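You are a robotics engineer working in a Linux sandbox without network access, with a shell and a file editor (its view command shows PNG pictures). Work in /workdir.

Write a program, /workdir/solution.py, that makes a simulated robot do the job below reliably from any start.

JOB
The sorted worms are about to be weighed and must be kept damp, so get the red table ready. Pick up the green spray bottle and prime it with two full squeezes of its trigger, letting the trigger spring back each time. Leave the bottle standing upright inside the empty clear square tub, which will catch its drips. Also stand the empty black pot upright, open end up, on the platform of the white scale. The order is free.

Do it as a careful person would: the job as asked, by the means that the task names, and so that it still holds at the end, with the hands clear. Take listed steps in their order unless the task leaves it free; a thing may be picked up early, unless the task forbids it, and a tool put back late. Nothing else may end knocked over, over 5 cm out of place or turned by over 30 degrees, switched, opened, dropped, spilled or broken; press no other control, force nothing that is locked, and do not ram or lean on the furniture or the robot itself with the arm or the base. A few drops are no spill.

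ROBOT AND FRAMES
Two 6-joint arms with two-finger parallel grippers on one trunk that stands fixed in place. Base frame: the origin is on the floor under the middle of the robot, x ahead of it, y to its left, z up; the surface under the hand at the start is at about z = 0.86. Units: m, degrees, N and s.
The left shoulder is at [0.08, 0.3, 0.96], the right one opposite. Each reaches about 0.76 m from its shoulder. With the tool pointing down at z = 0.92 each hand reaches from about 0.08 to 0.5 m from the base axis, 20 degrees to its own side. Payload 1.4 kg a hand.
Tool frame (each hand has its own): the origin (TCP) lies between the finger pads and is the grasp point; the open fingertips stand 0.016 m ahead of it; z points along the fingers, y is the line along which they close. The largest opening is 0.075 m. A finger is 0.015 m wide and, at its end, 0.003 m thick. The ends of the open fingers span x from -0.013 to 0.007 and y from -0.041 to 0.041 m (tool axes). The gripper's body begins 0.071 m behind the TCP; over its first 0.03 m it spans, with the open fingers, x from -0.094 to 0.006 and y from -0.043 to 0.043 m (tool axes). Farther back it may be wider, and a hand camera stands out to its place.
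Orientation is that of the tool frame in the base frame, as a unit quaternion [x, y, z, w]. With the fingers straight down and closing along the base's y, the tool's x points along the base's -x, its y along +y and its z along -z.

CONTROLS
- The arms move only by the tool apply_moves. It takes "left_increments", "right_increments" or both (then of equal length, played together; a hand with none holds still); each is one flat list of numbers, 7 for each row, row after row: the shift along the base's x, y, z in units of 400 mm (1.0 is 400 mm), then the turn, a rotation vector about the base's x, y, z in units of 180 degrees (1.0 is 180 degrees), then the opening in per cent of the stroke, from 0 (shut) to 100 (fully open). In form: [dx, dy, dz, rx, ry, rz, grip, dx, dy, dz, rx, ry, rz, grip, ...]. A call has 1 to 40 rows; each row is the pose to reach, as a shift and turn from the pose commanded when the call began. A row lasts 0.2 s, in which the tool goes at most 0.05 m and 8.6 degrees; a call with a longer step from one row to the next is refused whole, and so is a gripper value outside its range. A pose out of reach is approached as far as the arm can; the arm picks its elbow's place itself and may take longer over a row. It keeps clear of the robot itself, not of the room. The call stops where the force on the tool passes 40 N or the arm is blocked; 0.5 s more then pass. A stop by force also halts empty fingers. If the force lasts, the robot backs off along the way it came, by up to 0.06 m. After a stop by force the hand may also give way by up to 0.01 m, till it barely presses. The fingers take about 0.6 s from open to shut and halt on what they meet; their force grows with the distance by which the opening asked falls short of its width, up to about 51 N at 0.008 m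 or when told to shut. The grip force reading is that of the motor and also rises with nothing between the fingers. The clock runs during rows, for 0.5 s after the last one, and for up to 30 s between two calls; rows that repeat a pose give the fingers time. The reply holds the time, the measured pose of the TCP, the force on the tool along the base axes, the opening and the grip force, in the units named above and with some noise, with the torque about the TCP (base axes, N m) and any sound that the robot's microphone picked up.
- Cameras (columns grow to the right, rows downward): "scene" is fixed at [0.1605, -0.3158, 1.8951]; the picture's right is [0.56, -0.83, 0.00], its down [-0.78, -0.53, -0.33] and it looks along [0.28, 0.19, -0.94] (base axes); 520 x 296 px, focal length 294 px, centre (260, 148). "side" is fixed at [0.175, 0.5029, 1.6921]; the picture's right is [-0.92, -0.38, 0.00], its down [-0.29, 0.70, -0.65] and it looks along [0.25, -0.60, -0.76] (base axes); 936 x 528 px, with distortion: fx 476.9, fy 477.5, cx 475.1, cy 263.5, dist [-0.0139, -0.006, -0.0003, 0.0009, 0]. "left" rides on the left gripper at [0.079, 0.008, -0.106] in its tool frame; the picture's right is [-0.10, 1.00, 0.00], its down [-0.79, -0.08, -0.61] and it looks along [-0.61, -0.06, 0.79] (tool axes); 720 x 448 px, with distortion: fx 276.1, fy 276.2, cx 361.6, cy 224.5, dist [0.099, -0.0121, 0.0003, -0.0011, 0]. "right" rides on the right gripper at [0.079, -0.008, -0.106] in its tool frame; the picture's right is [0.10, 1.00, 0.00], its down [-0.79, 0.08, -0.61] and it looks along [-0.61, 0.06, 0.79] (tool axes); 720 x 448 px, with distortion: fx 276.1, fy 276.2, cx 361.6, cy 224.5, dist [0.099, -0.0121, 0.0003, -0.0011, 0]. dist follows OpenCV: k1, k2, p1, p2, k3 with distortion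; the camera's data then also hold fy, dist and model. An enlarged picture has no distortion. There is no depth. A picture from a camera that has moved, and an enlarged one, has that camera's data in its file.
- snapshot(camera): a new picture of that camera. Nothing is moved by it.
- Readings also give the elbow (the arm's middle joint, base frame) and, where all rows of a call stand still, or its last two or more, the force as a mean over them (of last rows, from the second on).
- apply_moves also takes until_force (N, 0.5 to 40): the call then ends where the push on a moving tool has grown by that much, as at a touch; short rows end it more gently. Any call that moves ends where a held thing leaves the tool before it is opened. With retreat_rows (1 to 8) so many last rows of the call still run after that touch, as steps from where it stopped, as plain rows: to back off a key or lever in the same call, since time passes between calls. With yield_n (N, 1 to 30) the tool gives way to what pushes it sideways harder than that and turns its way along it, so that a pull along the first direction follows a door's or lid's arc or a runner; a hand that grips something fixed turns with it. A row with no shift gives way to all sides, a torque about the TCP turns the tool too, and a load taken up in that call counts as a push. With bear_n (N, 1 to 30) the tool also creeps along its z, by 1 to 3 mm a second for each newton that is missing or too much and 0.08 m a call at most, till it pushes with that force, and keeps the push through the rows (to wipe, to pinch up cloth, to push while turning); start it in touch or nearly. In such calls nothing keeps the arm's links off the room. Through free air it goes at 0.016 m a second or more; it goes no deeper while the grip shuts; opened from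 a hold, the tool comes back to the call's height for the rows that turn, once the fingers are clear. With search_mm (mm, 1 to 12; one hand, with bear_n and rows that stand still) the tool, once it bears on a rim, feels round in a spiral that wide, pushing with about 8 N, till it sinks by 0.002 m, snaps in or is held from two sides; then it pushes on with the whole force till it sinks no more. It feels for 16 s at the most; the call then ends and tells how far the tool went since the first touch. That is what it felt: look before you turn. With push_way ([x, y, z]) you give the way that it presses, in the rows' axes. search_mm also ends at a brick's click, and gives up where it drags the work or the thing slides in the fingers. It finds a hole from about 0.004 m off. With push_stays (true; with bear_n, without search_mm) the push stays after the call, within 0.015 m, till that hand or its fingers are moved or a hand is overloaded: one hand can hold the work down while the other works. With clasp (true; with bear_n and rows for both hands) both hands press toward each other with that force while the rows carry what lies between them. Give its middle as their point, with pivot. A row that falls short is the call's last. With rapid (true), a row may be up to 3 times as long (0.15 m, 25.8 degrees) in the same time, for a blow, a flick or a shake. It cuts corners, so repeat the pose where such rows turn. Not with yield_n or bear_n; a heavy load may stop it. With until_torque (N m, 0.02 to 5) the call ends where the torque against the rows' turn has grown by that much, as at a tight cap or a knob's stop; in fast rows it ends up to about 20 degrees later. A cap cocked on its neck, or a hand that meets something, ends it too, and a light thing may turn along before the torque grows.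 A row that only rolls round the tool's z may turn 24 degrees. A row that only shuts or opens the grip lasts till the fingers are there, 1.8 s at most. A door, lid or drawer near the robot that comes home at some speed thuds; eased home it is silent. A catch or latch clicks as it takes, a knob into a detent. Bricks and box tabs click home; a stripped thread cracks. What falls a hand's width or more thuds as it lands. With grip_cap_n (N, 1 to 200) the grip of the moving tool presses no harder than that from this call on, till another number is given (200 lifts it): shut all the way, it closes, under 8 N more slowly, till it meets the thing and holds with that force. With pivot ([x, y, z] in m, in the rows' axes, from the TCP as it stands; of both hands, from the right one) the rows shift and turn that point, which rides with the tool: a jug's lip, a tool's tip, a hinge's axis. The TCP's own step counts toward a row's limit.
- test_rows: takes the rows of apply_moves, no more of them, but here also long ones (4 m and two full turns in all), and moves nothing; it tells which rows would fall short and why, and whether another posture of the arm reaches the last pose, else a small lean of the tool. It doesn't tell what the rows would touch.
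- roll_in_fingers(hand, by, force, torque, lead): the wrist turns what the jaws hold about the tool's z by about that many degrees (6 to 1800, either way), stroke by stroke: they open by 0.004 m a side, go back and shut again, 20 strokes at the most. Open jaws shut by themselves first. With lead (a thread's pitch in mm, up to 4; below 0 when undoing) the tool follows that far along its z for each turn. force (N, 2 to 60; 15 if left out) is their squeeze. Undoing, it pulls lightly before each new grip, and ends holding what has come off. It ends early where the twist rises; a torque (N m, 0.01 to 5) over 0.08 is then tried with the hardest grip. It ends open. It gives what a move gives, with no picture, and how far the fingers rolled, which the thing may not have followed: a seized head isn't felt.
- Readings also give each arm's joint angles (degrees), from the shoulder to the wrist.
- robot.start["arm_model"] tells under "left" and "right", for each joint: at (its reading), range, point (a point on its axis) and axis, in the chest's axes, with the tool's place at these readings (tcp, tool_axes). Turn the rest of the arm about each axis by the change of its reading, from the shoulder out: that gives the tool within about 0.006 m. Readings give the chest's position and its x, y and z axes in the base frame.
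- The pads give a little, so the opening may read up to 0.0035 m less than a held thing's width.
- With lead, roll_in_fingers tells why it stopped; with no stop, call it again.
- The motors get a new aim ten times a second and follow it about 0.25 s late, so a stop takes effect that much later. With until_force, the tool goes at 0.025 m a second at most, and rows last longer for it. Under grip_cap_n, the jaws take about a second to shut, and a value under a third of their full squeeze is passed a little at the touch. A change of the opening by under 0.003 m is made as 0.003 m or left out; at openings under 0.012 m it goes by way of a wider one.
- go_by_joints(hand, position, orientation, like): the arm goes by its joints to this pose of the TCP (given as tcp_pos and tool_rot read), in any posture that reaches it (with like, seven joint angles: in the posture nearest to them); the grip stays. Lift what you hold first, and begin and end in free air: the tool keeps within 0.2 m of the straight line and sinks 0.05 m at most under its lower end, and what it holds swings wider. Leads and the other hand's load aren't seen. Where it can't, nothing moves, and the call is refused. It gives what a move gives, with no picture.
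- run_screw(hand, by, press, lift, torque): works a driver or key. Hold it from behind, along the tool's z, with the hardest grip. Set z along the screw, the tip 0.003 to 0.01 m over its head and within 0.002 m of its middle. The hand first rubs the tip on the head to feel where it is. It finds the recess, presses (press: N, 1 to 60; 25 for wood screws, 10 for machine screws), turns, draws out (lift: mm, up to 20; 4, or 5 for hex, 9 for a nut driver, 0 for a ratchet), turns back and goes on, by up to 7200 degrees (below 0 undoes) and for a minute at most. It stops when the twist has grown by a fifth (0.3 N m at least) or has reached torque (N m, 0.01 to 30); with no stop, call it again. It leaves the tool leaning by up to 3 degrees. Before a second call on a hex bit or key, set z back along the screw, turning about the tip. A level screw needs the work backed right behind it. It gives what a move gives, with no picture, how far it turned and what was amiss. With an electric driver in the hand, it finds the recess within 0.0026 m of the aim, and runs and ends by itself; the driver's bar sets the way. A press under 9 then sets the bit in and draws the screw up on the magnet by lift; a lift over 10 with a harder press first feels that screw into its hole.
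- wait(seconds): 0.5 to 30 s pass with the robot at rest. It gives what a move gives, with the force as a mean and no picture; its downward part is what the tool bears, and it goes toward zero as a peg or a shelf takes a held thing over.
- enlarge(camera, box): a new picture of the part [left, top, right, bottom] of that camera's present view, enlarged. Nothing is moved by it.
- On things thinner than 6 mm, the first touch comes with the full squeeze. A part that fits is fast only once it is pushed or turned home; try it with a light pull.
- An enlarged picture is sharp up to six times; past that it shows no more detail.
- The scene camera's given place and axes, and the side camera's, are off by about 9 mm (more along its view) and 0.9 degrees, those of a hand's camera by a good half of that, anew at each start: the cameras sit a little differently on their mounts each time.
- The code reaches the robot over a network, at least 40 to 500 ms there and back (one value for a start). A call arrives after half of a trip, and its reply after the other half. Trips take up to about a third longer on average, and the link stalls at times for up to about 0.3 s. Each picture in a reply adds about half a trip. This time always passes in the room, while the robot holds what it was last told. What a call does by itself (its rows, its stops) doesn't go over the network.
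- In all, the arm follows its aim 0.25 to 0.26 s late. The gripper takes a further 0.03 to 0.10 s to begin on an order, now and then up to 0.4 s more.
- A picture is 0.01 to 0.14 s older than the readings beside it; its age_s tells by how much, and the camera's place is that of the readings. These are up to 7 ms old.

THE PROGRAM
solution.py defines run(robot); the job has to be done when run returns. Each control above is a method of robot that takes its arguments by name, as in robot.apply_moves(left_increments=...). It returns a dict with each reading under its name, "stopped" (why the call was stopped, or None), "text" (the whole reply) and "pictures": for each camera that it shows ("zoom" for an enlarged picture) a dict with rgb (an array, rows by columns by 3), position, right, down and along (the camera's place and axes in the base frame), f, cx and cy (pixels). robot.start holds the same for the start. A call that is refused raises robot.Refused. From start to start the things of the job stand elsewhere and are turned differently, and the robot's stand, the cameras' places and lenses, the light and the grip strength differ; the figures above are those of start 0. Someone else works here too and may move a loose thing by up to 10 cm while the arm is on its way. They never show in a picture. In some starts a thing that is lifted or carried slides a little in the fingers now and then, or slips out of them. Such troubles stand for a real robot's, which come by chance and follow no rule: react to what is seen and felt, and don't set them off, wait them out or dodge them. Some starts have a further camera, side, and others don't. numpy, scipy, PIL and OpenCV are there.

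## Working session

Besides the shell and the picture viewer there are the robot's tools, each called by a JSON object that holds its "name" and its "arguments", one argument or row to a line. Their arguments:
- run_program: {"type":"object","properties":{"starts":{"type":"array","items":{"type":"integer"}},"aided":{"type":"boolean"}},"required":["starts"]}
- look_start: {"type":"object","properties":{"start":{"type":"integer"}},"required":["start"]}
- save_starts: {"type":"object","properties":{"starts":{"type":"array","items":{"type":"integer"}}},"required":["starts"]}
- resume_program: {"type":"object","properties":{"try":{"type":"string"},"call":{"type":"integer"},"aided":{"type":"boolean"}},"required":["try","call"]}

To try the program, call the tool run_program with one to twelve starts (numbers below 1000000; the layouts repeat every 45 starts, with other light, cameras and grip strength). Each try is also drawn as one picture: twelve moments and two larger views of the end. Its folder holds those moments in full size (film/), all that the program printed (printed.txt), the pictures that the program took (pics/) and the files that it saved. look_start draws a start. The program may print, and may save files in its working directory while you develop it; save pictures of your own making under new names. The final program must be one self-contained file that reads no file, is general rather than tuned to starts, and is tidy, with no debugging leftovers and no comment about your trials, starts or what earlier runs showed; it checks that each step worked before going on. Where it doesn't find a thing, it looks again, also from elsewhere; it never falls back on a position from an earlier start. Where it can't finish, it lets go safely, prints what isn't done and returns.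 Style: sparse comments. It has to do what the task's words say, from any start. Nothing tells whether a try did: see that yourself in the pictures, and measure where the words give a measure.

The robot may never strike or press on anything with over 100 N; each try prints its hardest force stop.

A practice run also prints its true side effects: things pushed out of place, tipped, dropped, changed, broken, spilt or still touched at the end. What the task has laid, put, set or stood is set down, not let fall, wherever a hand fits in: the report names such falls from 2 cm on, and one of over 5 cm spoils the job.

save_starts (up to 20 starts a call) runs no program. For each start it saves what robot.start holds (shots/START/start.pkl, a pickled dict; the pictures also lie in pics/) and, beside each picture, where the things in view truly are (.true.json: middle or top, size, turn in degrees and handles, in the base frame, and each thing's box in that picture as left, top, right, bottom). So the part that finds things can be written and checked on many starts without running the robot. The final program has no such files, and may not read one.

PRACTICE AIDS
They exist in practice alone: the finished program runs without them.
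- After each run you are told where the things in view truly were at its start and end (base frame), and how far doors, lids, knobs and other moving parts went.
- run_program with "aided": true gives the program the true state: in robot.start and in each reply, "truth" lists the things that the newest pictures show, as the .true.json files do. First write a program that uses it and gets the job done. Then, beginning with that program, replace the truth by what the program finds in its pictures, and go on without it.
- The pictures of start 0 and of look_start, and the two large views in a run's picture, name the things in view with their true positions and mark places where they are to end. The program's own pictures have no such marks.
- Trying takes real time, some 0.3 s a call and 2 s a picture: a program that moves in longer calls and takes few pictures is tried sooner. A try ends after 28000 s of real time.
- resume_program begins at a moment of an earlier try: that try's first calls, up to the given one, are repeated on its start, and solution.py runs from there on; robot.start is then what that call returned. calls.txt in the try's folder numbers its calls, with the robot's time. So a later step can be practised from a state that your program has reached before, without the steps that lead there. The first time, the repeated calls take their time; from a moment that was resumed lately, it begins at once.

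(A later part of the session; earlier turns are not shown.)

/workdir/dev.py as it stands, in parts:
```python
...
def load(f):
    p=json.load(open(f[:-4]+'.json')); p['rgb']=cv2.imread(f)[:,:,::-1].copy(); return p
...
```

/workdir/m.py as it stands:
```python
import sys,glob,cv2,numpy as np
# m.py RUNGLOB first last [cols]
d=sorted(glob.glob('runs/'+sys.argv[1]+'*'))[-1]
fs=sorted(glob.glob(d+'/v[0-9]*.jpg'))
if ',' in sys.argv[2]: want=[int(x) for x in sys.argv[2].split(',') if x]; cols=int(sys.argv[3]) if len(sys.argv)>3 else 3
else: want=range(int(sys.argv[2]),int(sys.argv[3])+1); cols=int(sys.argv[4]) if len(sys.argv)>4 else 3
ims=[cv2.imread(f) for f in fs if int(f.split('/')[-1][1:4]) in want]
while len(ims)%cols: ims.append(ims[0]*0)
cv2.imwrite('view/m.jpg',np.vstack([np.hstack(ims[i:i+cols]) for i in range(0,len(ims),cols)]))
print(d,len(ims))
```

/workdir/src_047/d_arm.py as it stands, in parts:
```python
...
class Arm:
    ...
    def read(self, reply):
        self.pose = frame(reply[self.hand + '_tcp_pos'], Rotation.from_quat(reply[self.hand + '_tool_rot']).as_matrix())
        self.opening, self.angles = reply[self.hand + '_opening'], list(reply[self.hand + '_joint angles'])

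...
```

```bash
cd /workdir && python3 - <<'E'
import pickle,numpy as np
np.set_printoptions(precision=1,suppress=True,linewidth=220)
M=pickle.load(open('runs/047_start141/moves.pkl','rb'))
for m in M:
    if 275<m['t']<300 or 360<m['t']<385:
        print(f"{m['t']:.0f}",m['hand'][0],'n',m['n'],'aim',m['aim'],'read',m['read'],'p',np.round(m['pose'][:3,3],3).tolist(),'g',np.round(m['goal'][:3,3],3).tolist(),'F',m['force'],'trim',m['trim'][:3]*1000)
E
grep -v "TEXT stops" runs/047_start141/log.txt | sed -n '195,330p' | cut -c1-200
```

```text
275 l n 3 aim [-38.   -8.  120.9  -6.5  34.7  -8.3] read [-38.3  -8.2 120.5  -6.4  35.1  -8.2] p [0.437, 0.117, 1.026] g [0.436, 0.117, 1.026] F [-1.8  0.1  1.1] trim [ 1.   1.1 -4.7]
279 l n 6 aim [-38.3 -11.3 113.9   1.5  35.   -8.3] read [-38.4 -10.4 114.9   1.9  35.   -8.2] p [0.437, 0.116, 1.054] g [0.436, 0.117, 1.061] F [ 1.  -0.1 -3.7] trim [0. 0. 0.]
288 l n 19 aim [-14.2  51.9  18.9  35.4 -15.3  24.3] read [-14.4  51.1  21.7  35.  -14.9  23.7] p [0.714, 0.105, 1.089] g [0.716, 0.107, 1.088] F [-5.3  0.6 -3.7] trim [0. 0. 0.]
292 l n 2 aim [-14.7  56.6   9.4  41.5 -13.8  25.4] read [-14.6  55.1  11.8  40.7 -14.1  24.6] p [0.717, 0.106, 1.1] g [0.718, 0.105, 1.085] F [-13.    3.4  -5.5] trim [0. 0. 0.]
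294 l n 2 aim [-14.8  56.5  11.6  40.5 -13.6  25.9] read [-14.7  56.2  12.7  41.1 -14.1  25.2] p [0.718, 0.104, 1.078] g [0.718, 0.105, 1.085] F [-4.5  1.2 -3.1] trim [  1.1  -0.4 -12.8]
295 l n 2 aim [-14.8  56.9   9.8  41.7 -13.4  26.1] read [-14.6  56.7  11.5  42.5 -14.1  25.4] p [0.717, 0.106, 1.077] g [0.718, 0.105, 1.085] F [-17.4   4.3  -7.6] trim [ 1.3  0.2 -6.7]
296 l n 2 aim [-14.9  56.3   9.8  41.6 -13.2  26.1] read [-14.7  56.3  13.2  42.6 -13.5  25.6] p [0.716, 0.108, 1.068] g [0.718, 0.105, 1.085] F [-29.9   7.9 -14.7] trim [ 2.3 -0.3  0.4]
297 l n 2 aim [-15.   54.8  10.6  40.8 -13.3  25.9] read [-14.7  58.3  11.8  43.9 -13.4  25.5] p [0.717, 0.107, 1.05] g [0.718, 0.105, 1.085] F [12.2 -3.   3.4] trim [ 4.5 -2.4 15.9]
368 l n 18 aim [-14.3  52.6  16.7  38.1 -15.   28.5] read [-14.1  51.3  20.6  37.3 -15.1  27.9] p [0.713, 0.112, 1.088] g [0.715, 0.109, 1.088] F [-12.8   3.5  -6.7] trim [0. 0. 0.]
374 l n 4 aim [-15.7  56.3  10.1  40.9 -13.3  29.1] read [-15.5  55.3  11.3  40.6 -13.4  28.7] p [0.717, 0.098, 1.103] g [0.717, 0.097, 1.087] F [-11.5   4.6  -5. ] trim [0. 0. 0.]
375 l n 2 aim [-15.9  55.8  13.5  39.4 -13.2  29.3] read [-15.7  58.   11.7  40.9 -13.3  28.7] p [0.721, 0.095, 1.066] g [0.717, 0.097, 1.087] F [13.4 -2.8  3.3] trim [  0.3  -1.5 -14.4]
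376 l n 2 aim [-15.9  56.3   8.6  42.9 -13.2  29.5] read [-15.8  55.8   9.7  43.4 -13.1  29.1] p [0.712, 0.098, 1.098] g [0.717, 0.097, 1.087] F [-11.1   4.8  -4.6] trim [-3.4 -0.1  4. ]
377 l n 2 aim [-15.8  56.9   9.9  41.2 -13.3  29.6] read [-15.7  57.2  11.2  41.6 -13.3  29.1] p [0.719, 0.096, 1.077] g [0.717, 0.097, 1.087] F [ 7.4 -2.   2.1] trim [ 0.8 -0.8 -6.5]
378 l n 2 aim [-15.8  56.2   9.6  41.8 -13.3  29.6] read [-15.8  55.6  11.2  42.3 -13.2  29.1] p [0.714, 0.097, 1.094] g [0.717, 0.097, 1.087] F [-16.9   5.   -7.1] trim [-0.6 -0.2  1.8]
379 l n 2 aim [-15.7  57.1   9.4  41.3 -13.4  29.6] read [-15.8  58.7  11.1  43.2 -13.3  29.2] p [0.718, 0.096, 1.054] g [0.717, 0.097, 1.087] F [ 7.6 -1.9  0.6] trim [ 2.3 -0.7 -4.9]
354s grasp error [-0.4 -0.8  0.5] [ 0.5  1.1 -1. ]
356s shut 0.0073
   #96 track pot 0.52 (0.562,0.132,0.875 y-2 t6) d[-0.5 -0.1 -2.8]
356s load 0.0073 [ 0.5  4.4 -0.9] [-1.7  0.9 -1.4]
   #97 track pot 0.65 (0.606,0.101,0.906 y-4 t23) d[ 44.5 -30.6   4. ]
360s load 0.0061 [2.2 2.9 5.7] [-12.4 -15.2  -3.7]
   #98 scene align pot 0.52 (0.595,0.110,0.884 y-4 t20) d[-1.3 -0.4 -4.2]
360s align scene pot 0.5176 [16.8 -1.7  0. ]
   #99 scene unmoved scale 0.98 (0.750,0.157,0.861 y-98 t0) d[ 0.7 -0.1  0.2]
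360s steady scene scale [0.97, 0.56, 0.5]
   #100 side align pot 0.47 (0.591,0.111,0.888 y-10 t16) d[-5.4  1.4  0.2]
360s align side pot 0.4665 [18.7 -3.2  0. ]
   #101 side unmoved scale 0.92 (0.763,0.163,0.867 y-99 t0) d[-0.3 -2.7  2.5]
360s steady side scale [0.9, 0.44, 0.4]
360s observe {bottle:(0.535,-0.295,0.864 y42 t0) pot:(0.610,0.108,0.888 y-4 t19) scale:(0.772,0.158,0.862 y-99 t0) tub:(0.533,-0.290,0.860 y19 t0)} {scale:2}
   #102 track pot 0.69 (0.782,0.145,0.949 y-45 t8) d[-0.3 -1.  -0.8]
368s load 0.0061 [-0.2  1.6  0.4] [-1.   0.5 -0. ]
   #103 scene align pot 0.40 (0.747,0.169,0.940 y-45 t3) d[-26.8  -0.4   5.3]
368s align scene pot 0.3962 [ 40.6 -16.1   0. ]
   #104 scene unmoved scale 0.92 (0.750,0.156,0.860 y-98 t0) d[ 0.3 -1.1  0. ]
368s steady scene scale [0.92, 0.44, 0.36]
   #105 side align pot 0.43 (0.766,0.173,0.933 y-44 t3) d[-6.   2.5 -1.3]
368s align side pot 0.4301 [ 25.3 -18.4  -0. ]
   #106 side unmoved scale 0.91 (0.762,0.163,0.867 y-99 t0) d[-0.9 -2.8  2.5]
368s steady side scale [0.91, 0.49, 0.45]
368s observe {bottle:(0.552,-0.309,0.864 y42 t0) pot:(0.791,0.153,0.934 y-45 t9) scale:(0.789,0.144,0.862 y-99 t0) tub:(0.550,-0.304,0.860 y19 t0)} {scale:2}
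  STOPPED stopped in row 2 (left hand): the force on the tool passed its limit at 40 N (the readings are from after the stop); the commanded pose is now the measured one
  TEXT stopped in row 2 (left hand): the force on the tool passed its limit at 40 N (the readings are from after the stop); the commanded pose is now the measured one
379s resume right [0.3 0.4 0.7]
379s resume left [-0.7  0.   3.6]
Setback: stopped in row 2 (left hand): the force on the tool passed its limit at 40 N (the readings are from after the stop); the commanded pose is now the measured one
391s lower -6 [ 5.9 -1.3 12.5] [-0.9 -3.2  0.1]
394s let go [0.4 0.5 0.6]
402s parked left [ 0.1 -2.4 -4.7]
   #107 scene bottle 0.63 (0.515,-0.296,0.868 y42 t1) d[-3.2  0.9  3.6]
   #108 scene pot 0.62 (0.547,0.191,0.869 y1 t1) d[-5.6 -2.9  9.1]
   #109 scene scale 0.94 (0.745,0.156,0.868 y-98 t1) d[-5.4 -0.5  8. ]
   #110 scene tub 0.91 (0.511,-0.289,0.869 y20 t0) d[-3.7  4.4  9.1]
   #111 side bottle 0.57 (0.521,-0.286,0.867 y42 t0) d[-10.1 -11.4   2.9]
   #112 side pot 0.69 (0.563,0.193,0.873 y-4 t1) d[ -2.6 -12.   12.7]
   #113 side scale 0.95 (0.759,0.155,0.875 y-99 t1) d[-5.1 -8.9 10.3]
   #114 side tub 0.96 (0.518,-0.282,0.865 y19 t0) d[-0.2 -1.4  4.4]
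402s observe {bottle:(0.552,-0.309,0.864 y42 t0) pot:(0.591,0.181,0.860 y-4 t0) scale:(0.789,0.144,0.862 y-99 t0) tub:(0.550,-0.304,0.860 y19 t0)} {bottle:2 pot:2 scale:2 tub:2}
   #115 track pot 0.51 (0.648,0.197,0.887 y6 t5) d[57.6 16.  27. ]
   #116 scene align pot 0.58 (0.550,0.192,0.856 y7 t3) d[-1.2 -4.9 -4.1]
415s align scene pot 0.5824 [99.2 17.5  0. ]
   #117 side align pot 0.66 (0.563,0.194,0.873 y6 t1) d[ -3.8 -12.4  12.6]
415s align side pot 0.6612 [83.  3. -0.]
415s observe {bottle:(0.610,-0.280,0.864 y42 t0) pot:(0.648,0.209,0.860 y6 t0) scale:(0.847,0.172,0.862 y-99 t0) tub:(0.608,-0.276,0.860 y19 t0)} {}
Setback: no grasp of the pot is in reach
423s parked left [-0.4  1.5 -4.6]
   #118 scene bottle 0.63 (0.515,-0.296,0.867 y42 t1) d[-2.9  0.5  2.9]
   #119 scene pot 0.62 (0.547,0.191,0.867 y-6 t1) d[-5.  -3.3  7.6]
   #120 scene scale 0.98 (0.746,0.157,0.868 y-98 t0) d[-4.8 -0.4  7.4]
   #121 scene tub 0.90 (0.511,-0.289,0.869 y20 t0) d[-3.4  3.9  8.5]
   #122 side bottle 0.57 (0.521,-0.286,0.868 y42 t0) d[-0.2 -1.3  4.2]
   #123 side pot 0.70 (0.563,0.194,0.872 y-4 t1) d[ -2.3 -11.7  12.3]
   #124 side scale 0.95 (0.758,0.155,0.875 y-99 t1) d[-5.1 -9.1 10.6]
   #125 side tub 0.96 (0.518,-0.282,0.865 y19 t0) d[-0.2 -1.4  4.4]
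423s observe {bottle:(0.610,-0.280,0.864 y42 t0) pot:(0.649,0.210,0.860 y-4 t0) scale:(0.847,0.172,0.862 y-98 t0) tub:(0.608,-0.276,0.860 y19 t0)} {bottle:2 pot:2 scale:2 tub:2}
   #126 track pot 0.86 (0.567,0.229,0.872 y11 t4) d[-81.2  19.6  11.8]
   #127 scene align pot 0.10 (0.530,0.211,0.858 y11 t2) d[ 0.5  1.7 -2. ]
   #128 side align pot 0.28 (0.564,0.249,0.857 y8 t2) d[18.  53.4 -2.8]
436s observe {bottle:(0.610,-0.280,0.864 y42 t0) pot:(0.559,0.234,0.860 y11 t0) scale:(0.847,0.172,0.862 y-98 t0) tub:(0.608,-0.276,0.860 y19 t0)} {}
Setback: no grasp of the pot is in reach
447s parked left [ 1.7 -2.4 -4.2]
   #129 scene bottle 0.63 (0.515,-0.296,0.868 y42 t1) d[-2.8  0.9  3.8]
   #130 scene pot 0.61 (0.546,0.241,0.869 y7 t1) d[-4.8 -3.2  9.5]
   #131 scene scale 0.93 (0.746,0.157,0.867 y-98 t1) d[-3.6 -0.4  6.8]
   #132 scene tub 0.91 (0.511,-0.289,0.868 y20 t0) d[-3.3  3.9  8.3]
   #133 side bottle 0.57 (0.521,-0.286,0.868 y42 t0) d[-0.2 -1.2  4.1]
   #134 side pot 0.68 (0.563,0.244,0.873 y-2 t1) d[ -2.2 -13.3  12.8]
   #135 side scale 0.97 (0.759,0.155,0.875 y-99 t1) d[-5.1 -8.9 10.3]
   #136 side tub 0.97 (0.518,-0.282,0.865 y19 t0) d[-0.2 -1.3  4.2]
447s observe {bottle:(0.611,-0.280,0.864 y42 t0) pot:(0.648,0.261,0.860 y-2 t0) scale:(0.847,0.172,0.862 y-99 t0) tub:(0.608,-0.276,0.860 y19 t0)} {bottle:2 pot:2 scale:2 tub:2}
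   #137 track pot 0.64 (0.571,0.231,0.872 y6 t4) d[-77.6 -29.9  12.4]
   #138 scene align pot 0.40 (0.546,0.241,0.870 y6 t2) d[13.6  2.   9.6]
459s align scene pot 0.402 [12.4 -7.6  0. ]
   #139 side align pot 0.64 (0.563,0.244,0.873 y5 t1) d[14.6 39.9 12.8]
459s align side pot 0.6427 [ -3.8 -21.9   0. ]
459s observe {bottle:(0.522,-0.306,0.864 y42 t0) pot:(0.561,0.235,0.860 y6 t0) scale:(0.760,0.146,0.863 y-99 t0) tub:(0.519,-0.301,0.861 y19 t0)} {}
459s take pot left z0.146 a15 p16
   #140 track pot 0.80 (0.569,0.227,0.873 y6 t6) d[-1.9 -4.3  1.2]
   #141 track pot 0.52 (0.558,0.227,0.873 y8 t4) d[-11.1  -0.4  -0.6]
475s grasp error [-3.   0.7 -0.8] [-0.3  2.7  1.8]
478s shut 0.009
   #142 track pot 0.52 (0.566,0.207,0.862 y19 t13) d[  7.  -20.5 -12.1]
478s load 0.009 [-3.2  1.9 -5.7] [-6.6 -5.9  9.8]
  STOPPED stopped in row 6 (left hand): the held thing left the tool; the commanded pose is now the measured one
  TEXT stopped in row 6 (left hand): the held thing left the tool; the commanded pose is now the measured one
482s resume right [ 0.1  0.1 -0.1]
482s resume left [ 0.1  0.2 -0.1]
Setback: stopped in row 6 (left hand): the held thing left the tool; the commanded pose is now the measured one
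485s let go [ 0.  -0.1  0. ]
493s parked left [ 1.8  2.6 -0.9]
   #143 scene bottle 0.63 (0.515,-0.296,0.868 y42 t1) d[-3.   0.8  3.8]
   #144 scene pot 0.60 (0.562,0.234,0.869 y-5 t1) d[-4.9 -3.1  9.2]
   #145 scene scale 0.89 (0.745,0.157,0.868 y-98 t1) d[-4.1 -0.5  7.3]
   #146 scene tub 0.91 (0.511,-0.289,0.869 y20 t0) d[-3.6  4.4  9.1]
   #147 side bottle 0.56 (0.521,-0.286,0.868 y42 t0) d[-0.2 -0.8  3.5]
   #148 side pot 0.68 (0.579,0.237,0.873 y-3 t0) d[ -2.5 -13.2  12.7]
   #149 side scale 0.96 (0.759,0.155,0.875 y-99 t1) d[-5.1 -8.8 10.1]
   #150 side tub 0.97 (0.518,-0.282,0.865 y19 t0) d[-0.2 -1.4  4.3]
493s observe {bottle:(0.522,-0.306,0.864 y42 t0) pot:(0.578,0.229,0.860 y-3 t0) scale:(0.760,0.146,0.863 y-99 t0) tub:(0.519,-0.301,0.860 y19 t0)} {bottle:2 pot:2 scale:2 tub:2}
   #151 scene fallen pot 0.20 (0.590,0.277,0.863 y-73 t0) d[-9.6 -4.7  3.4]
   #152 scene fallen pot 0.22 (0.613,0.243,0.865 y143 t0) d[-2.  -5.8  4.5]
   #153 scene fallen pot 0.18 (0.571,0.232,0.863 y45 t0) d[-2.8  0.6  3. ]
   #154 side fallen pot 0.45 (0.579,0.251,0.882 y84 t1) d[ -3.8 -22.4  20.5]
493s fallen [np.float64(0.44935368425936545)] [np.float64(0.5975103195752413), np.float64(0.682423033819063)]
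   #155 track pot 0.66 (0.584,0.222,0.876 y-5 t4) d[ 6.4 -7.2 15.7]
   #156 scene align pot 0.30 (0.566,0.225,0.861 y-5 t5) d[-4.7 -9.8  1.5]
507s align scene pot 0.2978 [9.6 1.9 0. ]
   #157 side align pot 0.68 (0.579,0.238,0.872 y-5 t1) d[ -1.4 -18.9  12.5]
507s align side pot 0.6783 [ -4.7 -22.5   0. ]
507s observe {bottle:(0.519,-0.304,0.864 y42 t0) pot:(0.576,0.228,0.860 y-5 t0) scale:(0.758,0.147,0.864 y-99 t0) tub:(0.516,-0.300,0.861 y19 t0)} {}
507s take pot left z0.146 a0 p16
   #158 track pot 0.85 (0.580,0.215,0.878 y-4 t5) d[-3.7 -6.5  2.8]
   #159 track pot 0.54 (0.573,0.222,0.878 y-4 t3) d[-7.8  6.8 -0.9]
522s grasp error [-2.   6.  -0.8] [0.8 2.1 0.7]
   #160 track pot 0.57 (0.572,0.223,0.878 y-4 t3) d[-1.   0.9  0.3]
527s grasp error [ 0.6 -0.8  1.2] [0.5 0.4 0. ]
530s shut 0.0082
   #161 track pot 0.59 (0.567,0.209,0.866 y6 t9) d[ -6.7 -13.8 -15.5]
530s load 0.0082 [ -3.3   2.7 -10.4] [-6.  -1.4  9.3]
   #162 track pot 0.63 (0.567,0.199,0.891 y5 t12) d[ 0.2 -8.5 -2.9]
533s load 0.0078 [-0.7  0.4 -0.9] [-3.  -0.  -1.3]
   #163 scene align pot 0.49 (0.579,0.213,0.896 y4 t9) d[-12.4  -8.5  23.7]
533s align scene pot 0.4896 [-21.8 -15.1   0. ]
   #164 scene unmoved scale 0.98 (0.750,0.157,0.861 y-98 t0) d[ 0.8 -0.1  0.1]
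533s steady scene scale [0.97, 0.42, 0.35]
   #165 side align pot 0.46 (0.594,0.231,0.897 y6 t4) d[-11.  -21.6  25.2]
533s align side pot 0.4595 [-34.1 -54.8   0. ]
   #166 side unmoved scale 0.93 (0.762,0.163,0.867 y-99 t0) d[-1.  -2.3  2.7]
533s steady side scale [0.92]
533s observe {bottle:(0.492,-0.321,0.864 y42 t0) pot:(0.566,0.203,0.872 y4 t9) scale:(0.728,0.132,0.862 y-99 t0) tub:(0.489,-0.316,0.860 y19 t0)} {scale:2}
   #167 track pot 0.60 (0.747,0.117,0.960 y-31 t6) d[ 1.7 -1.6  0.9]
```

```bash
cd /workdir && python3 - <<'E'
import pickle,numpy as np,glob
np.set_printoptions(precision=1,suppress=True,linewidth=220)
R=[]
for f in sorted(glob.glob('runs/0[34]*/moves.pkl')):
    try: M=pickle.load(open(f,'rb'))
    except Exception: continue
    for m in M:
        if 'lever' not in m: continue
        R.append((m['aim'][2],m['read'][2],abs(m['read'][1]+0.5*m['read'][2]-m['aim'][1]-0.5*m['aim'][2]),np.linalg.norm(m['force']),m['w'],m['n'],f,m['t']))
print(len(R))
for w in (0,1,6):
  print('weight',w)
  for lo,hi in ((0,9),(9,11),(11,13),(13,15),(15,18),(18,22),(22,28),(28,40),(40,70)):
    S=np.array([r[:4] for r in R if lo<=r[0]<hi and (r[4]==w)])
    if len(S): print(' ',lo,hi,len(S),'err50/90/max',np.percentile(S[:,2],[50,90,100]),'F',np.percentile(S[:,3],[50,90,100]))
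E
python3 - <<'E'
import pickle,glob,numpy as np
s=pickle.load(open(sorted(glob.glob('/workdir/shots/*/start.pkl'))[0],'rb'))
print(s['arm_model']['left'])
E
```

```text
11121
weight 0
  0 9 5 err50/90/max [0.6 0.6 0.6] F [6.4 8.4 9.5]
  9 11 159 err50/90/max [0.5 1.  3.5] F [ 4.2 10.  20.7]
  11 13 74 err50/90/max [0.4 1.  3.4] F [ 4.8 10.3 14.3]
  13 15 37 err50/90/max [0.5 1.  1.5] F [ 5.  11.9 15.8]
  15 18 39 err50/90/max [0.5 1.3 1.7] F [ 7.9 13.7 16.8]
  18 22 92 err50/90/max [0.6 0.9 1.4] F [ 7.3 13.6 17.4]
  22 28 145 err50/90/max [0.6 1.1 3.3] F [ 5.7 12.  17.2]
  28 40 972 err50/90/max [0.5 1.3 4.6] F [ 5.  11.1 18.1]
  40 70 3181 err50/90/max [ 0.5  1.2 17.1] F [ 4.7  9.  20.2]
weight 1
  0 9 4 err50/90/max [0.3 0.8 1. ] F [ 5.8 11.1 12.9]
  9 11 13 err50/90/max [0.6 2.3 4.2] F [13.  19.4 34.2]
  11 13 4 err50/90/max [0.1 1.  1.4] F [ 7.2 12.8 15.1]
  13 15 5 err50/90/max [0.2 1.1 1.4] F [11.9 15.5 16.4]
  15 18 25 err50/90/max [0.4 0.9 1.2] F [ 9.5 14.8 17.6]
  18 22 61 err50/90/max [0.5 1.6 5.9] F [ 8.7 15.5 17.7]
  22 28 134 err50/90/max [0.5 1.6 2. ] F [ 7.6 15.4 17.8]
  28 40 276 err50/90/max [1.2 1.7 3.6] F [ 8.  13.1 16.9]
  40 70 245 err50/90/max [0.9 1.3 3.5] F [ 6.7  9.9 13.9]
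weight 6
  0 9 2 err50/90/max [2.1 2.2 2.2] F [11.2 12.2 12.5]
  9 11 8 err50/90/max [2.5 3.4 3.7] F [ 8.1  9.8 10.6]
  11 13 2 err50/90/max [2.9 3.1 3.2] F [7.  9.4 9.9]
  13 15 3 err50/90/max [4.1 4.1 4.2] F [6.3 8.4 8.9]
  15 18 1 err50/90/max [2.9 2.9 2.9] F [9.4 9.4 9.4]
  18 22 2 err50/90/max [3.1 3.1 3.1] F [8.4 9.1 9.3]
  22 28 14 err50/90/max [2.6 2.9 3.9] F [11.  15.3 20.4]
  28 40 137 err50/90/max [2.7 3.9 5.4] F [ 8.2 15.3 22. ]
  40 70 302 err50/90/max [2.8 3.9 4.7] F [ 7.5 11.7 17.7]
{'at': [-0.03, 7.59, 0.0, 117.68, 54.66, 90.34, -0.29], 'range': [[-148.0, 173.0], [-88.0, 118.0], [0.0, 0.0], [2.0, 175.0], [-88.0, 88.0], [2.0, 178.0], [-118.0, 118.0]], 'point': [[0.06, 0.3, -0.0409], [0.08, 0.3, 0.0], [0.08, 0.3, 0.0], [0.1149, 0.3, 0.2617], [0.3496, 0.3001, 0.1692], [0.3891, 0.3002, 0.0953], [0.3497, 0.3003, 0.0599]], 'axis': [[0.0, 0.0, -1.0], [-0.0005, 1.0, 0.0], [0.0, 0.0, 0.0], [-0.0005, 1.0, 0.0], [-0.0005, 1.0, 0.0], [1.0, 0.0005, 0.0012], [-0.0012, -0.0059, 1.0]], 'slides': [False, False, False, False, False, False, False], 'tcp': [0.3058, 0.3013, -0.0711], 'tool_axes': [[-1.0, 0.0047, -0.0012], [0.0047, 1.0, 0.0059], [0.0012, 0.0059, -1.0]]}
```

```bash
cd /workdir && python3 m.py 047_start141 115,116,117,126,127,128,137,138,139 3
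```

```text
runs/047_start141 9
```

View /workdir/view/m.jpg

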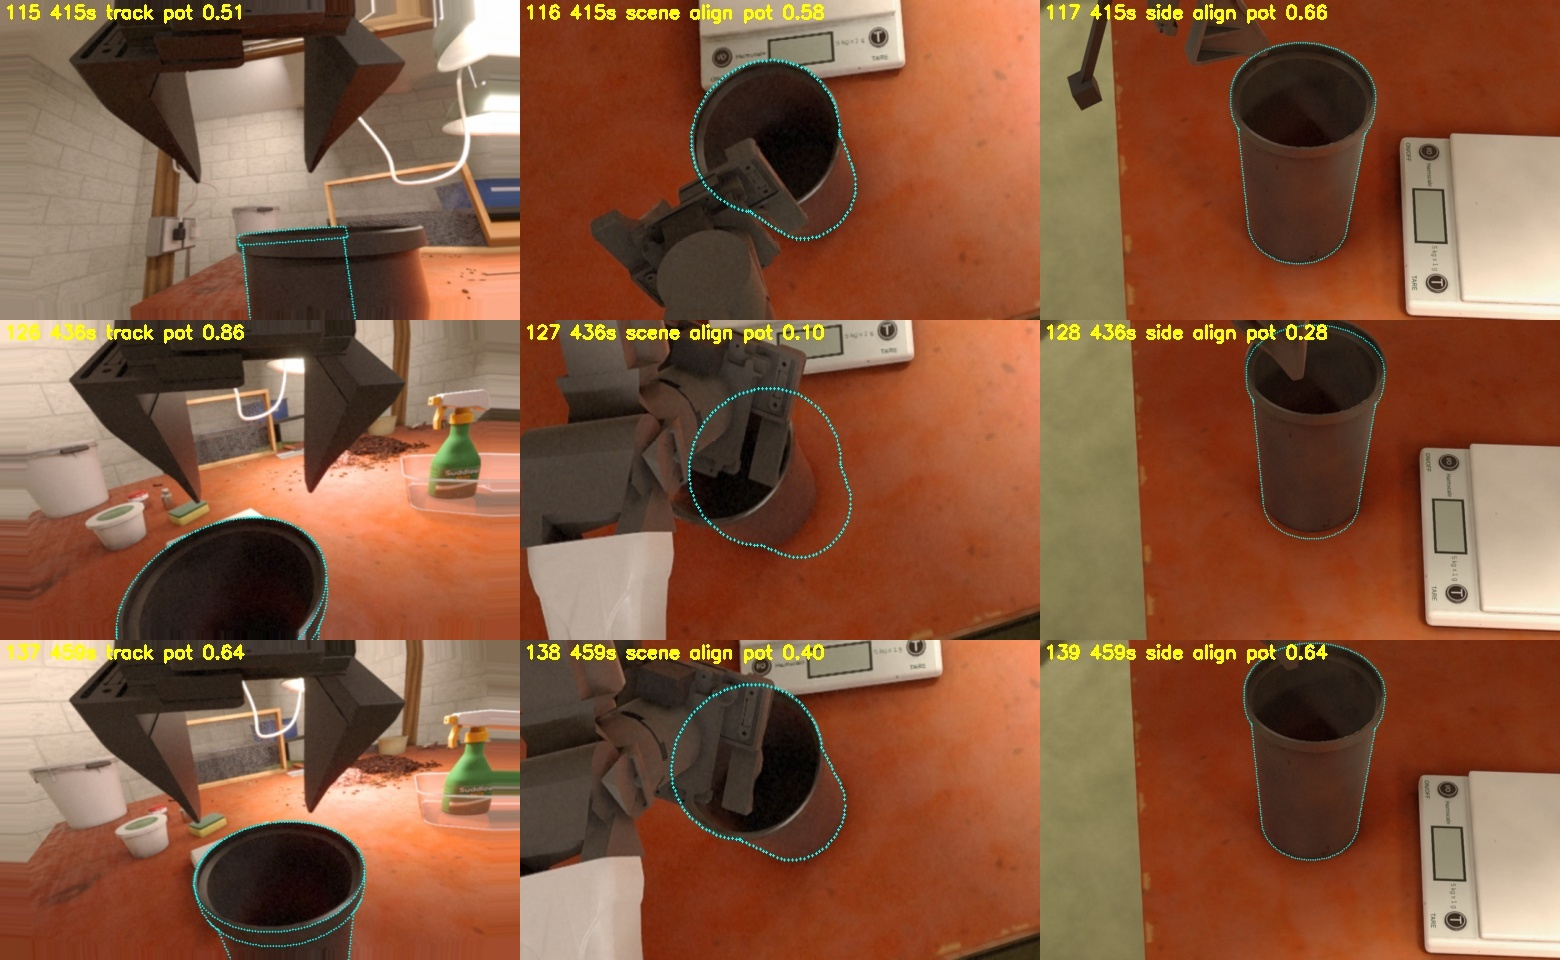

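```bash
cd /workdir && python3 - <<'E'
import glob,re,numpy as np
np.set_printoptions(precision=0,suppress=True,linewidth=220)
F={};big=[]
for f in sorted(glob.glob('runs/0[34]*/log.txt')):
    L=open(f).read().split('\n'); loaded=False
    for l in L:
        if re.match(r'\d+s shut',l): loaded=True
        if re.match(r'\d+s parked',l) and 'x': pass
        if re.match(r'\d+s observe .*\{.*pot:\d.*\}$',l): loaded=False
        m=re.match(r'(\d+)s align (\w+) (\w+) ([\d.]+) \[(.*)\]',l)
        if m:
            v=np.array(m[5].split(),float); n=np.linalg.norm(v)
            F.setdefault((m[2],m[3],loaded),[]).append(n)
            if n>48: big.append((f,m[1],m[2],m[3],loaded,m[4],v))
for k,v in sorted(F.items()): print(k,len(v),np.percentile(v,[50,90,97,99,100]))
for b in big: print(*b)
E
```

```text
('scene', 'bottle', False) 290 [18. 31. 40. 44. 60.]
('scene', 'bottle', True) 316 [19. 34. 42. 57. 75.]
('scene', 'pot', False) 151 [ 16.  33.  72.  75. 101.]
('scene', 'pot', True) 265 [20. 33. 46. 69. 77.]
('side', 'bottle', False) 246 [14. 24. 30. 37. 52.]
('side', 'bottle', True) 278 [14. 28. 36. 43. 46.]
('side', 'pot', False) 138 [12. 24. 41. 65. 83.]
('side', 'pot', True) 235 [14. 31. 37. 44. 65.]
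runs/031_start17/log.txt 169 scene bottle True 0.6328 [-11. -56.   0.]
runs/031_start17/log.txt 238 scene pot True 0.7473 [ -1. -50.   0.]
runs/033_start14/log.txt 51 scene bottle False 0.6854 [ 44. -41.   0.]
runs/033_start14/log.txt 64 scene bottle True 0.6677 [ 50. -47.   0.]
runs/033_start14/log.txt 177 scene pot False 0.5529 [ 47. -56.   0.]
runs/033_start14/log.txt 200 scene pot True 0.574 [ 51. -50.   0.]
runs/033_start14/log.txt 210 scene pot True 0.4542 [ 65. -42.   0.]
runs/039_start6/log.txt 144 side pot True 0.4562 [ 4. 48.  0.]
runs/040_start12/log.txt 86 side pot False 0.611 [ 20. -50.   0.]
runs/040_start14/log.txt 40 scene pot False 0.5822 [ 46. -58.   0.]
runs/040_start9/log.txt 251 scene pot False 0.2834 [26. 59.  0.]
runs/040_start9/log.txt 287 scene pot False 0.2989 [35. 68.  0.]
runs/040_start9/log.txt 466 scene pot False 0.288 [24. 59.  0.]
runs/041_start14/log.txt 43 scene bottle False 0.6817 [ 43. -41.   0.]
runs/041_start14/log.txt 56 scene bottle True 0.6796 [ 49. -46.   0.]
runs/041_start14/log.txt 121 scene bottle True 0.307 [ 56. -50.   0.]
runs/041_start14/log.txt 164 scene pot False 0.7361 [ 43. -59.   0.]
runs/041_start14/log.txt 187 scene pot True 0.5415 [ 48. -48.   0.]
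runs/041_start14/log.txt 194 scene pot True 0.4102 [ 67. -36.   0.]
runs/043_start134/log.txt 130 side bottle False 0.624 [50. 16.  0.]
runs/047_start134/log.txt 296 scene pot False 0.6417 [  4. -72.   0.]
runs/047_start134/log.txt 296 side pot False 0.5825 [ 46. -54.   0.]
runs/047_start140/log.txt 209 scene bottle True 0.5928 [-42. -36.   0.]
runs/047_start141/log.txt 415 scene pot False 0.5824 [99. 18.  0.]
runs/047_start141/log.txt 415 side pot False 0.6612 [83.  3. -0.]
runs/047_start141/log.txt 533 side pot True 0.4595 [-34. -55.   0.]
```

```bash
cd /workdir && cat src/b_vis.py src/c_shapes.py | head -330; grep -v "TEXT stops" runs/047_start134/log.txt | awk '/^2[6-9][0-9]s|^3[0-3][0-9]s|Setback/ || /track pot|align pot/' | cut -c1-190 | head -50
```

```text
# ---------------------------------------------------------------- pictures

ANY, GREEN, ORANGE, WHITE, DARK, WIRE = range(6)


class View:
    """A picture as an undistorted pinhole camera, with a map for each colour."""

    def __init__(self, picture, pose=None):
        rgb, self.f = np.ascontiguousarray(picture['rgb'][..., :3]), picture['f']
        self.centre = np.array([picture['cx'], picture['cy']]) - 0.5
        self.size = np.array(rgb.shape[1::-1])
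        self.valid = np.pad(np.ones(self.size[::-1] - 6, np.uint8), 3)
        if picture.get('dist') is not None:
            lens, ideal = (np.array([[self.f, 0, self.centre[0]], [0, fy, self.centre[1]], [0, 0, 1]])
                           for fy in (picture.get('fy', self.f), self.f))
            distortion = np.array(picture['dist'], float)
            maps = cv2.initUndistortRectifyMap(lens, distortion, None, ideal, rgb.shape[1::-1], cv2.CV_32FC2)
            rgb, self.valid = sample(rgb, maps[0]), sample(self.valid, maps[0]) * self.valid
        self.pose = camera_pose(picture) if pose is None else pose
        self.rgb = cv2.GaussianBlur(rgb.astype(np.float32), (0, 0), 0.7)
        r, g, b = cv2.split(self.rgb + 4)
        light, green, blue = np.maximum(r, g), g / r, b / r
        yellow = green - 0.28 - 0.74 * blue
        pale = b / (r + 26)
        ridge = ramp(pale - cv2.morphologyEx(pale, cv2.MORPH_OPEN, np.ones((5, 5))), 0.012, 0.045)
        self.maps = {
            GREEN: ramp(yellow, 0.1, 0.4) * ramp(green, 0.5, 0.9),
            ORANGE: (np.maximum(ramp(yellow, 0.03, 0.13), ramp(blue, 0.14, 0.07))
                     * ramp(r, 70, 110) * ramp(green, 1.0, 0.8) * ramp(blue, 0.5, 0.3)),
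            WHITE: ramp(blue, 0.35, 0.55) * ramp(light, 55, 95) * ramp(yellow, 0.2, 0.1),
            DARK: ramp(light, 120, 50) * ramp(green, 0.28, 0.45),
            WIRE: cv2.dilate(ridge, np.ones((3, 3)))}

    def project(self, points):
        local = (points - self.pose[:3, 3]) @ self.pose[:3, :3]
        return self.centre + self.f * local[..., :2] / np.maximum(local[..., 2:], 0.01)

    def pixel(self, point):
        """The size of a pixel at a point."""
        return max((point - self.pose[:3, 3]) @ self.pose[:3, 2], 0.05) / self.f

    def inside(self, pixels):
        at = np.clip(pixels, 0, self.size - 1).astype(int)
        return self.valid[at[..., 1], at[..., 0]] > 0

    def without(self, covers):
        """The view, blind where bodies given as (corner points, margin) are in the way."""
        view = copy(self)
        view.valid = self.valid.copy()
        for points, margin in covers:
            hull = cv2.convexHull(self.project(points).astype(np.int32))
            cv2.fillConvexPoly(view.valid, hull, 0)
            cv2.polylines(view.valid, [hull], True, 0, int(2 * margin / self.pixel(points.mean(0))) + 1)
        return view


def camera_pose(picture):
    axes = np.column_stack([picture[k] for k in ('right', 'down', 'along')])
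    return frame(picture['position'], Rotation.from_matrix(axes).as_matrix())


def sample(image, pixels):
    return cv2.remap(image, pixels.astype(np.float32), None, cv2.INTER_LINEAR, borderMode=cv2.BORDER_REPLICATE)


class Shape:
    """Coloured convex parts and free lines, whose outline can be drawn for any camera."""

    def __init__(self, parts=(), lines=()):
        self.parts = [(np.array(points, float), colour) for points, colour in parts]
        self.lines = [(np.array(points, float), colour) for points, colour in lines]
        self.planes = [np.unique(ConvexHull(points).equations.round(6), axis=0) for points, _ in self.parts]
        self.points = np.vstack([points for points, _ in self.parts + self.lines])
        self.middle = (self.points.min(0) + self.points.max(0)) / 2
        self.radius = norm(self.points - self.middle, axis=1).max()

    def outline(self, view, T, spacing):
        """Visible outline points (own frame), their outward normals in the picture, and their colours."""
        chains = []
        for points, colour in self.parts:
            hull = cv2.convexHull(view.project(apply(T, points)).astype(np.float32), returnPoints=False)[:, 0]
            chains.append((points[np.r_[hull, hull[0]]], colour))
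        found = []
        for index, (chain, colour) in enumerate(chains + self.lines):
            steps = np.diff(view.project(apply(T, chain)), axis=0)
            length = norm(steps, axis=1) + 1e-9
            ends = np.cumsum(length)
            at = np.arange(min(spacing, ends[-1]) / 2, ends[-1], max(spacing, ends[-1] / 300))
            i = np.searchsorted(ends, at)
            points = chain[i + 1] + (chain[i] - chain[i + 1]) * ((ends[i] - at) / length[i])[:, None]
            normals = steps[i, ::-1] * [1, -1] / length[i, None]
            found.append(np.column_stack([points, normals, np.tile([colour, index], (len(i), 1))]))
        found = np.vstack(found)
        eye = apply(inv(T), view.pose[:3, 3])
        outward = found[:, 3:5] @ view.pose[:3, :2].T @ T[:3, :3]
        rays = found[:, :3] + 0.0008 * outward - eye
        seen = np.ones(len(found), bool)
        for index, planes in enumerate(self.planes):
            slope = rays @ planes[:, :3].T + 1e-12
            t = -(planes[:, :3] @ eye + planes[:, 3]) / slope
            enter, leave = np.where(slope < 0, t, 0).max(1), np.where(slope > 0, t, 9).min(1)
            hides = (enter < 1 - 0.003 / norm(rays, axis=1)) | (found[:, 5] == self.parts[index][1])
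            seen &= ~((enter < leave) & hides & (found[:, 6] != index))
        return found[seen, :3], found[seen, 3:5], found[seen, 5].astype(int)


def edge_strength(view, pixels, normals, colours, reach, width):
    """For each outline point, how much each step along its normal looks like its edge or line."""
    pad = width + 4
    line = pixels[:, None] + np.arange(-reach - pad, reach + pad + 1)[:, None] * normals[:, None]
    along = normals[:, None, ::-1] * [1, -1]
    rgb = sum(sample(view.rgb, line + k * along) for k in (-2, 0, 2)) / 3

    def at(profile, k):
        return profile[:, pad - 1 + k:profile.shape[1] - pad + 1 + k]

    contrast = norm(at(rgb, 1) - at(rgb, -1), axis=2) / (6 + 0.05 * at(rgb, 0).max(2))
    blue = rgb[..., 2] / (rgb[..., 0] + 30)
    ridge = np.maximum(at(blue, 0) - np.maximum(at(blue, width), at(blue, -width)), 0) / 0.025
    contrast = np.where(colours[:, None] == WIRE, ridge, contrast)
    peak = (contrast[:, 1:-1] >= contrast[:, :-2]) & (contrast[:, 1:-1] > contrast[:, 2:])
    strength = contrast ** 2 / (1 + contrast ** 2)
    for colour in set(colours) - {ANY, WIRE}:
        rows = colours == colour
        share = sample(view.maps[colour], line[rows])
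        strength[rows] *= 0.2 + 0.8 * at(share, -2) * (1 - 0.7 * at(share, 3))
    return strength[:, 1:-1] * peak * view.inside(at(line, 0))[:, 1:-1]


def fit(shape, views, T, spread, reach, prior=None, pivot=(0, 0, 0)):
    """Moves a pose until the shape's outline lies on the pictures' edges; gives the pose and its match (0 to 1).

    spread holds the doubt of the prior pose at the shape's pivot, in x, y, z (m) and about them (degrees).
    """
    prior, pivot = T if prior is None else prior, frame(pivot)
    stiffness = np.diag(1 / np.r_[spread[:3], np.radians(spread[3:])] ** 2)
    pixel = min(view.pixel(apply(T, shape.middle)) for view in views)
    blur, last = max(reach / pixel / 2, 1.5), False
    while True:
        span = int(2.5 * blur) + 2
        steps = np.arange(-span, span + 1)
        jacobians, strengths, count = [], [], 0
        for view in views:
            size = view.pixel(apply(T, shape.middle))
            points, normals, colours = shape.outline(view, T, max(2.5, 0.003 / size))
            world = apply(T, points)
            pixels = view.project(world)
            keep = view.inside(pixels)
            count += len(keep)
            if keep.sum() < 8:
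                continue
            world, pixels, normals = world[keep], pixels[keep], normals[keep]
            push = np.column_stack([view.f * normals, -((pixels - view.centre) * normals).sum(1)]) @ view.pose[:3, :3].T
            push /= ((world - view.pose[:3, 3]) @ view.pose[:3, 2])[:, None]
            jacobians.append(np.column_stack([push, np.cross(world - (T @ pivot)[:3, 3], push)]))
            strengths.append(edge_strength(view, pixels, normals, colours[keep], span, int(np.clip(0.004 / size, 2, 8))))
        if not jacobians:
            return T, 0.0
        J, strength = np.vstack(jacobians), np.vstack(strengths)
        change, strayed = np.zeros(6), offset(prior @ pivot, T @ pivot)
        if last:
            match = (strength * np.exp(-steps ** 2 / 8)).max(1).sum() / max(len(J), min(0.4 * count, 80))
            return T, match - 0.003 * strayed @ stiffness @ strayed
        for _ in range(6):
            weights = strength * np.exp(-(steps - (J @ change)[:, None]) ** 2 / (2 * blur ** 2))
            total = weights.sum(1) + 1e-9
            trust = total / (total + 0.15) / (blur ** 2 * 6)
            change = np.linalg.solve(J.T @ (J * trust[:, None]) + stiffness,
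                                     J.T @ (trust * (weights @ steps) / total) - stiffness @ strayed)
        T, last, blur = moved(T @ pivot, change) @ inv(pivot), blur < 1.3, max(blur * 0.7, 1.2)


def scan(shape, view, T, shifts, step):
    """How well the outline parts the picture's colours when the pose is shifted by each of shifts."""
    size = view.pixel(apply(T, shape.middle))
    points, normals, colours = shape.outline(view, T, max(2.5, 0.008 / size))
    pixels = view.project(apply(T, points) + shifts[:, None])
    seen = view.inside(pixels) & (colours != ANY)
    across, scores = normals * max(1.5, 0.5 * step / size), np.zeros(pixels.shape[:2])
    for colour in set(colours) - {ANY}:
        pick, image = colours == colour, view.maps[colour]
        at, side = pixels[:, pick], across[pick]
        if colour == WIRE:
            scores[:, pick] = sample(image, at) - (sample(image, at - 3 * side) + sample(image, at + 3 * side)) / 2
        else:
            scores[:, pick] = sample(image, at - side) - sample(image, at + side)
    return (scores * seen).sum(1) / np.maximum(seen.sum(1), min(0.6 * len(points), 45) + 1)


def grid(half, step, heights=(0.0,)):
    line = np.arange(-half, half + 1e-6, step)
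    return np.array(list(itertools.product(line, line, heights)))


def likely_places(shape, view, low, high, z, yaws, count):
    """The best few upright poses within a rectangle of the table."""
    found, shifts = [], grid(0.06, 0.008)
    for x, y in itertools.product(*(np.arange(a + 0.06, b + 0.06, 0.12) for a, b in zip(low, high))):
        if (np.abs(view.project(apply(standing(x, y, 0, z), shape.middle)) - view.size / 2) < view.size / 2 + 30).all():
            for yaw in yaws:
                scores = scan(shape, view, standing(x, y, yaw, z), shifts, 0.008)
                found.append((scores.max(), shifted(standing(x, y, yaw, z), shifts[scores.argmax()])))
    places = []
    for score, T in sorted(found, key=first, reverse=True):
        if len(places) < count and score > 0.04 and all(apart(T, other) > 0.04 for other in places):
            places.append(T)
    return places


def best_fit(shape, views, starts, *how):
    return max((fit(shape, views, T, *how) for T in starts), key=second)


def turned(T, degrees):
    return T @ frame(R=spin('z', degrees))


def on_level(view, shape, T, z):
    """Slides a pose along the line of sight until its base is at height z."""
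    ray = apply(T, shape.middle) - view.pose[:3, 3]
    return standing(*(T[:3, 3] + ray * (z - T[2, 3]) / ray[2])[:2], bearing(T[:, 0]), z)


# ---------------------------------------------------------------- the things

def ring(z, half_x, half_y=None, power=2.0, count=32):
    a = np.linspace(0, 2 * np.pi, count, endpoint=False)
    x, y = (np.sign(w) * np.abs(w) ** (2 / power) for w in (np.cos(a), np.sin(a)))
    return np.column_stack([half_x * x, (half_y or half_x) * y, np.full(count, z)])


def rounded(z, half_x, half_y, radius, centre=(0, 0)):
    a = np.radians([90 * corner + 22.5 * k for corner in range(4) for k in range(5)])
    signs = np.repeat([[1, 1], [-1, 1], [-1, -1], [1, -1]], 5, axis=0)
    flat = signs * [half_x - radius, half_y - radius] + radius * np.column_stack([np.cos(a), np.sin(a)])
    return np.column_stack([flat + centre, np.full(20, z)])


def slab(profile, half):
    """A side profile of (x, z) in mm, given a thickness."""
    return np.array([[x, side * half, z] for x, z in profile for side in (-1, 1)]) / 1000


def stack(*layers):
    return np.vstack(layers)


def closed(loop):
    return np.vstack([loop, loop[:1]])


# The bottle's origin is under its neck, with the nozzle along +x.
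BOTTLE = Shape([
    (stack(ring(0.003, 0.0376, 0.0244, 2.9), ring(0.008, 0.040, 0.0244, 2.9), ring(0.077, 0.040, 0.0244, 2.9),
           ring(0.0877, 0.0376, 0.023, 2.6), ring(0.1337, 0.0146)), GREEN),
    (stack(ring(0.125, 0.0132, count=16), ring(0.1616, 0.0132, count=16)), GREEN),
    (stack(ring(0.1616, 0.0163), ring(0.18, 0.0163)), ORANGE),
    (stack(ring(0.18, 0.011, count=16), ring(0.193, 0.011, count=16)), ORANGE),
    (slab([(44, 203.3), (43, 223.4), (-22.4, 220), (-31.5, 213.4), (-15.7, 191.8), (12.2, 194)], 11.3), WHITE),
    (slab([(-31.5, 213.4), (-39.4, 184.4), (-33.3, 180.8), (-15.7, 191.8)], 11.2), WHITE),
    (slab([(44, 205.8), (57.6, 205.8), (57.6, 220.6), (44, 220.6)], 7.4), ORANGE),
    (slab([(40.2, 201), (31.3, 201), (39.8, 173.3), (46.7, 173.3)], 6.3), ORANGE),
    (slab([(39.8, 173.3), (46.7, 173.3), (43.5, 155), (38.6, 155)], 6.3), ORANGE)])

POT_HEIGHT, POT_RADIUS = 0.1523, 0.0648
POT = Shape([(stack(ring(0.0, 0.0494, count=48), ring(0.1417, 0.0601, count=48)), DARK),
             (stack(ring(0.1417, POT_RADIUS, count=48), ring(POT_HEIGHT, POT_RADIUS, count=48)), DARK)])
POT_CLOSE = Shape(POT.parts, [(closed(ring(z, POT_RADIUS, count=48)), ANY) for z in (0.1417, POT_HEIGHT)])
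LYING = frame((-0.075, 0, 0.049), spin('y', 83.8))  # the pot on its side, with the open end toward +x
FALLEN_POT = Shape([(apply(LYING, points), colour) for points, colour in POT.parts])

# The scale's origin is under the middle of its body, with the keys toward -y.
PLATFORM = np.array([0.0, 0.023, 0.029])
SCALE = Shape([(stack(*(rounded(z, 0.1043, 0.096, 0.0066) for z in (0.0075, 0.0195))), WHITE),
               (stack(*(rounded(z, 0.1015, 0.0693, 0.0035, PLATFORM[:2]) for z in (0.0195, PLATFORM[2]))), WHITE)],
              [(closed(ring(0.023, 0.010) + [x, -0.0683, 0]), ANY) for x in (-0.0802, 0.0802)]
              + [(closed(rounded(0.0225, 0.0338, 0.0146, 0.001, (0, -0.0702))), ANY)])

TUB_HEIGHT, TUB_FLOOR = 0.079, 0.004
TUB = Shape(lines=[(closed(rounded(0.0774, 0.0934, 0.0934, 0.031)), WIRE),
                   (closed(rounded(0.0026, 0.076, 0.076, 0.0244)), WIRE)])

# The open left gripper's outline as its camera sees it, in mm of the tool frame; the right one is its mirror image.
FINGER_OUTLINE = (
    [(-44.8, -37.5, -37.1), (-17.5, -37.5, 3.5), (-5.4, -37.5, 16.4), (4.7, -37.5, 16.3), (6.8, -39.1, 14.2),
     (7.1, -43.6, -12.7), (7.7, -60.3, -54.4), (7.7, -60.4, -62.2), (-25.0, -60.0, -62.5)],
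    [(-27.0, 61.4, -69.1), (5.3, 61.3, -69.1), (7.5, 59.4, -50.2), (7.5, 44.1, -13.4), (6.8, 39.7, 13.7),
     (5.9, 37.5, 14.9), (-4.0, 37.5, 15.0), (-15.2, 37.5, 3.0), (-35.0, 37.6, -28.5)],
    [(8.5, 34.9, -64.2), (7.8, 4.9, -64.0)])

264s lower -6 [-2.6  1.  -5.2] [ 0.1 -0.2  0. ]
265s lower -14 [-3.3  1.8 -5.5] [ 0.2 -1.   0.6]
267s lower -22 [-3.6  3.2 -5.9] [ 0.3 -2.1  1.1]
272s let go [-0.7 -0.2  1.3]
280s parked right [ 2.   0.9 -0.4]
280s observe {bottle:(0.472,-0.271,0.864 y44 t0) pot:(0.448,0.352,0.861 y-3 t0) scale:(0.786,0.124,0.865 y154 t0) tub:(0.475,-0.278,0.863 y41 t0)} {bottle:2 pot:2 scale:2 tub:2}
   #65 track pot 0.46 (0.463,0.306,0.870 y1 t3) d[ 15.  -46.2   8.9]
   #66 scene align pot 0.64 (0.467,0.374,0.853 y1 t5) d[15.6  5.5 -6.9]
296s align scene pot 0.6417 [  3.5 -71.6   0. ]
   #67 side align pot 0.58 (0.445,0.350,0.883 y2 t1) d[20.1 -9.5 23.5]
296s align side pot 0.5825 [ 46.4 -53.9   0. ]
296s observe {bottle:(0.483,-0.323,0.864 y44 t0) pot:(0.469,0.302,0.860 y1 t0) scale:(0.797,0.069,0.864 y154 t0) tub:(0.486,-0.331,0.862 y41 t0)} {}
296s take pot left z0.146 a0 p16
   #68 track pot 0.40 (0.475,0.314,0.868 y3 t4) d[12.8  8.2 -1.7]
   #69 track pot 0.19 (0.500,0.337,0.857 y12 t8) d[ 24.3  23.1 -10.9]
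Setback: the left camera does not see the pot where it was
323s let go [-0.4  0.4  1.4]
330s parked left [ 0.   0.6 -3.3]
330s observe {bottle:(0.483,-0.323,0.864 y44 t0) pot:(0.461,0.298,0.861 y1 t0) scale:(0.797,0.069,0.864 y154 t0) tub:(0.486,-0.331,0.862 y41 t0)} {bottle:2 pot:2 scale:2 tub:2}
   #78 track pot 0.73 (0.456,0.357,0.838 y6 t4) d[ -4.9  59.2 -22.2]
   #79 scene align pot 0.69 (0.465,0.375,0.860 y5 t5) d[11.4  4.7  0.2]
   #80 side align pot 0.60 (0.445,0.350,0.884 y4 t1) d[27.6 -9.4 24. ]
   #81 track pot 0.79 (0.451,0.352,0.850 y6 t5) d[-5.1 -5.2 11.4]
   #82 track pot 0.56 (0.448,0.350,0.851 y6 t7) d[-2.1 -1.4  0.9]
   #83 track pot 0.54 (0.424,0.366,0.839 y-9 t8) d[-24.8  15.8 -11.6]
   #84 track pot 0.60 (0.457,0.371,0.870 y-3 t5) d[34.4  6.3  1.8]
   #85 scene align pot 0.64 (0.477,0.388,0.888 y-4 t11) d[-2.  -1.3  6. ]
   #87 side align pot 0.47 (0.458,0.369,0.906 y-1 t7) d[21.1 -8.2 24.3]
   #89 track pot 0.59 (0.733,0.119,0.940 y1 t6) d[1.8 0.9 0.5]
   #90 scene align pot 0.46 (0.738,0.120,0.954 y-1 t8) d[-15.3  -5.    1.4]
   #92 side align pot 0.50 (0.726,0.112,0.965 y-1 t10) d[ 9.3  0.4 12.9]
   #94 track pot 0.63 (0.738,0.128,0.908 y14 t6) d[-1.6 -0.2 -0.7]
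```

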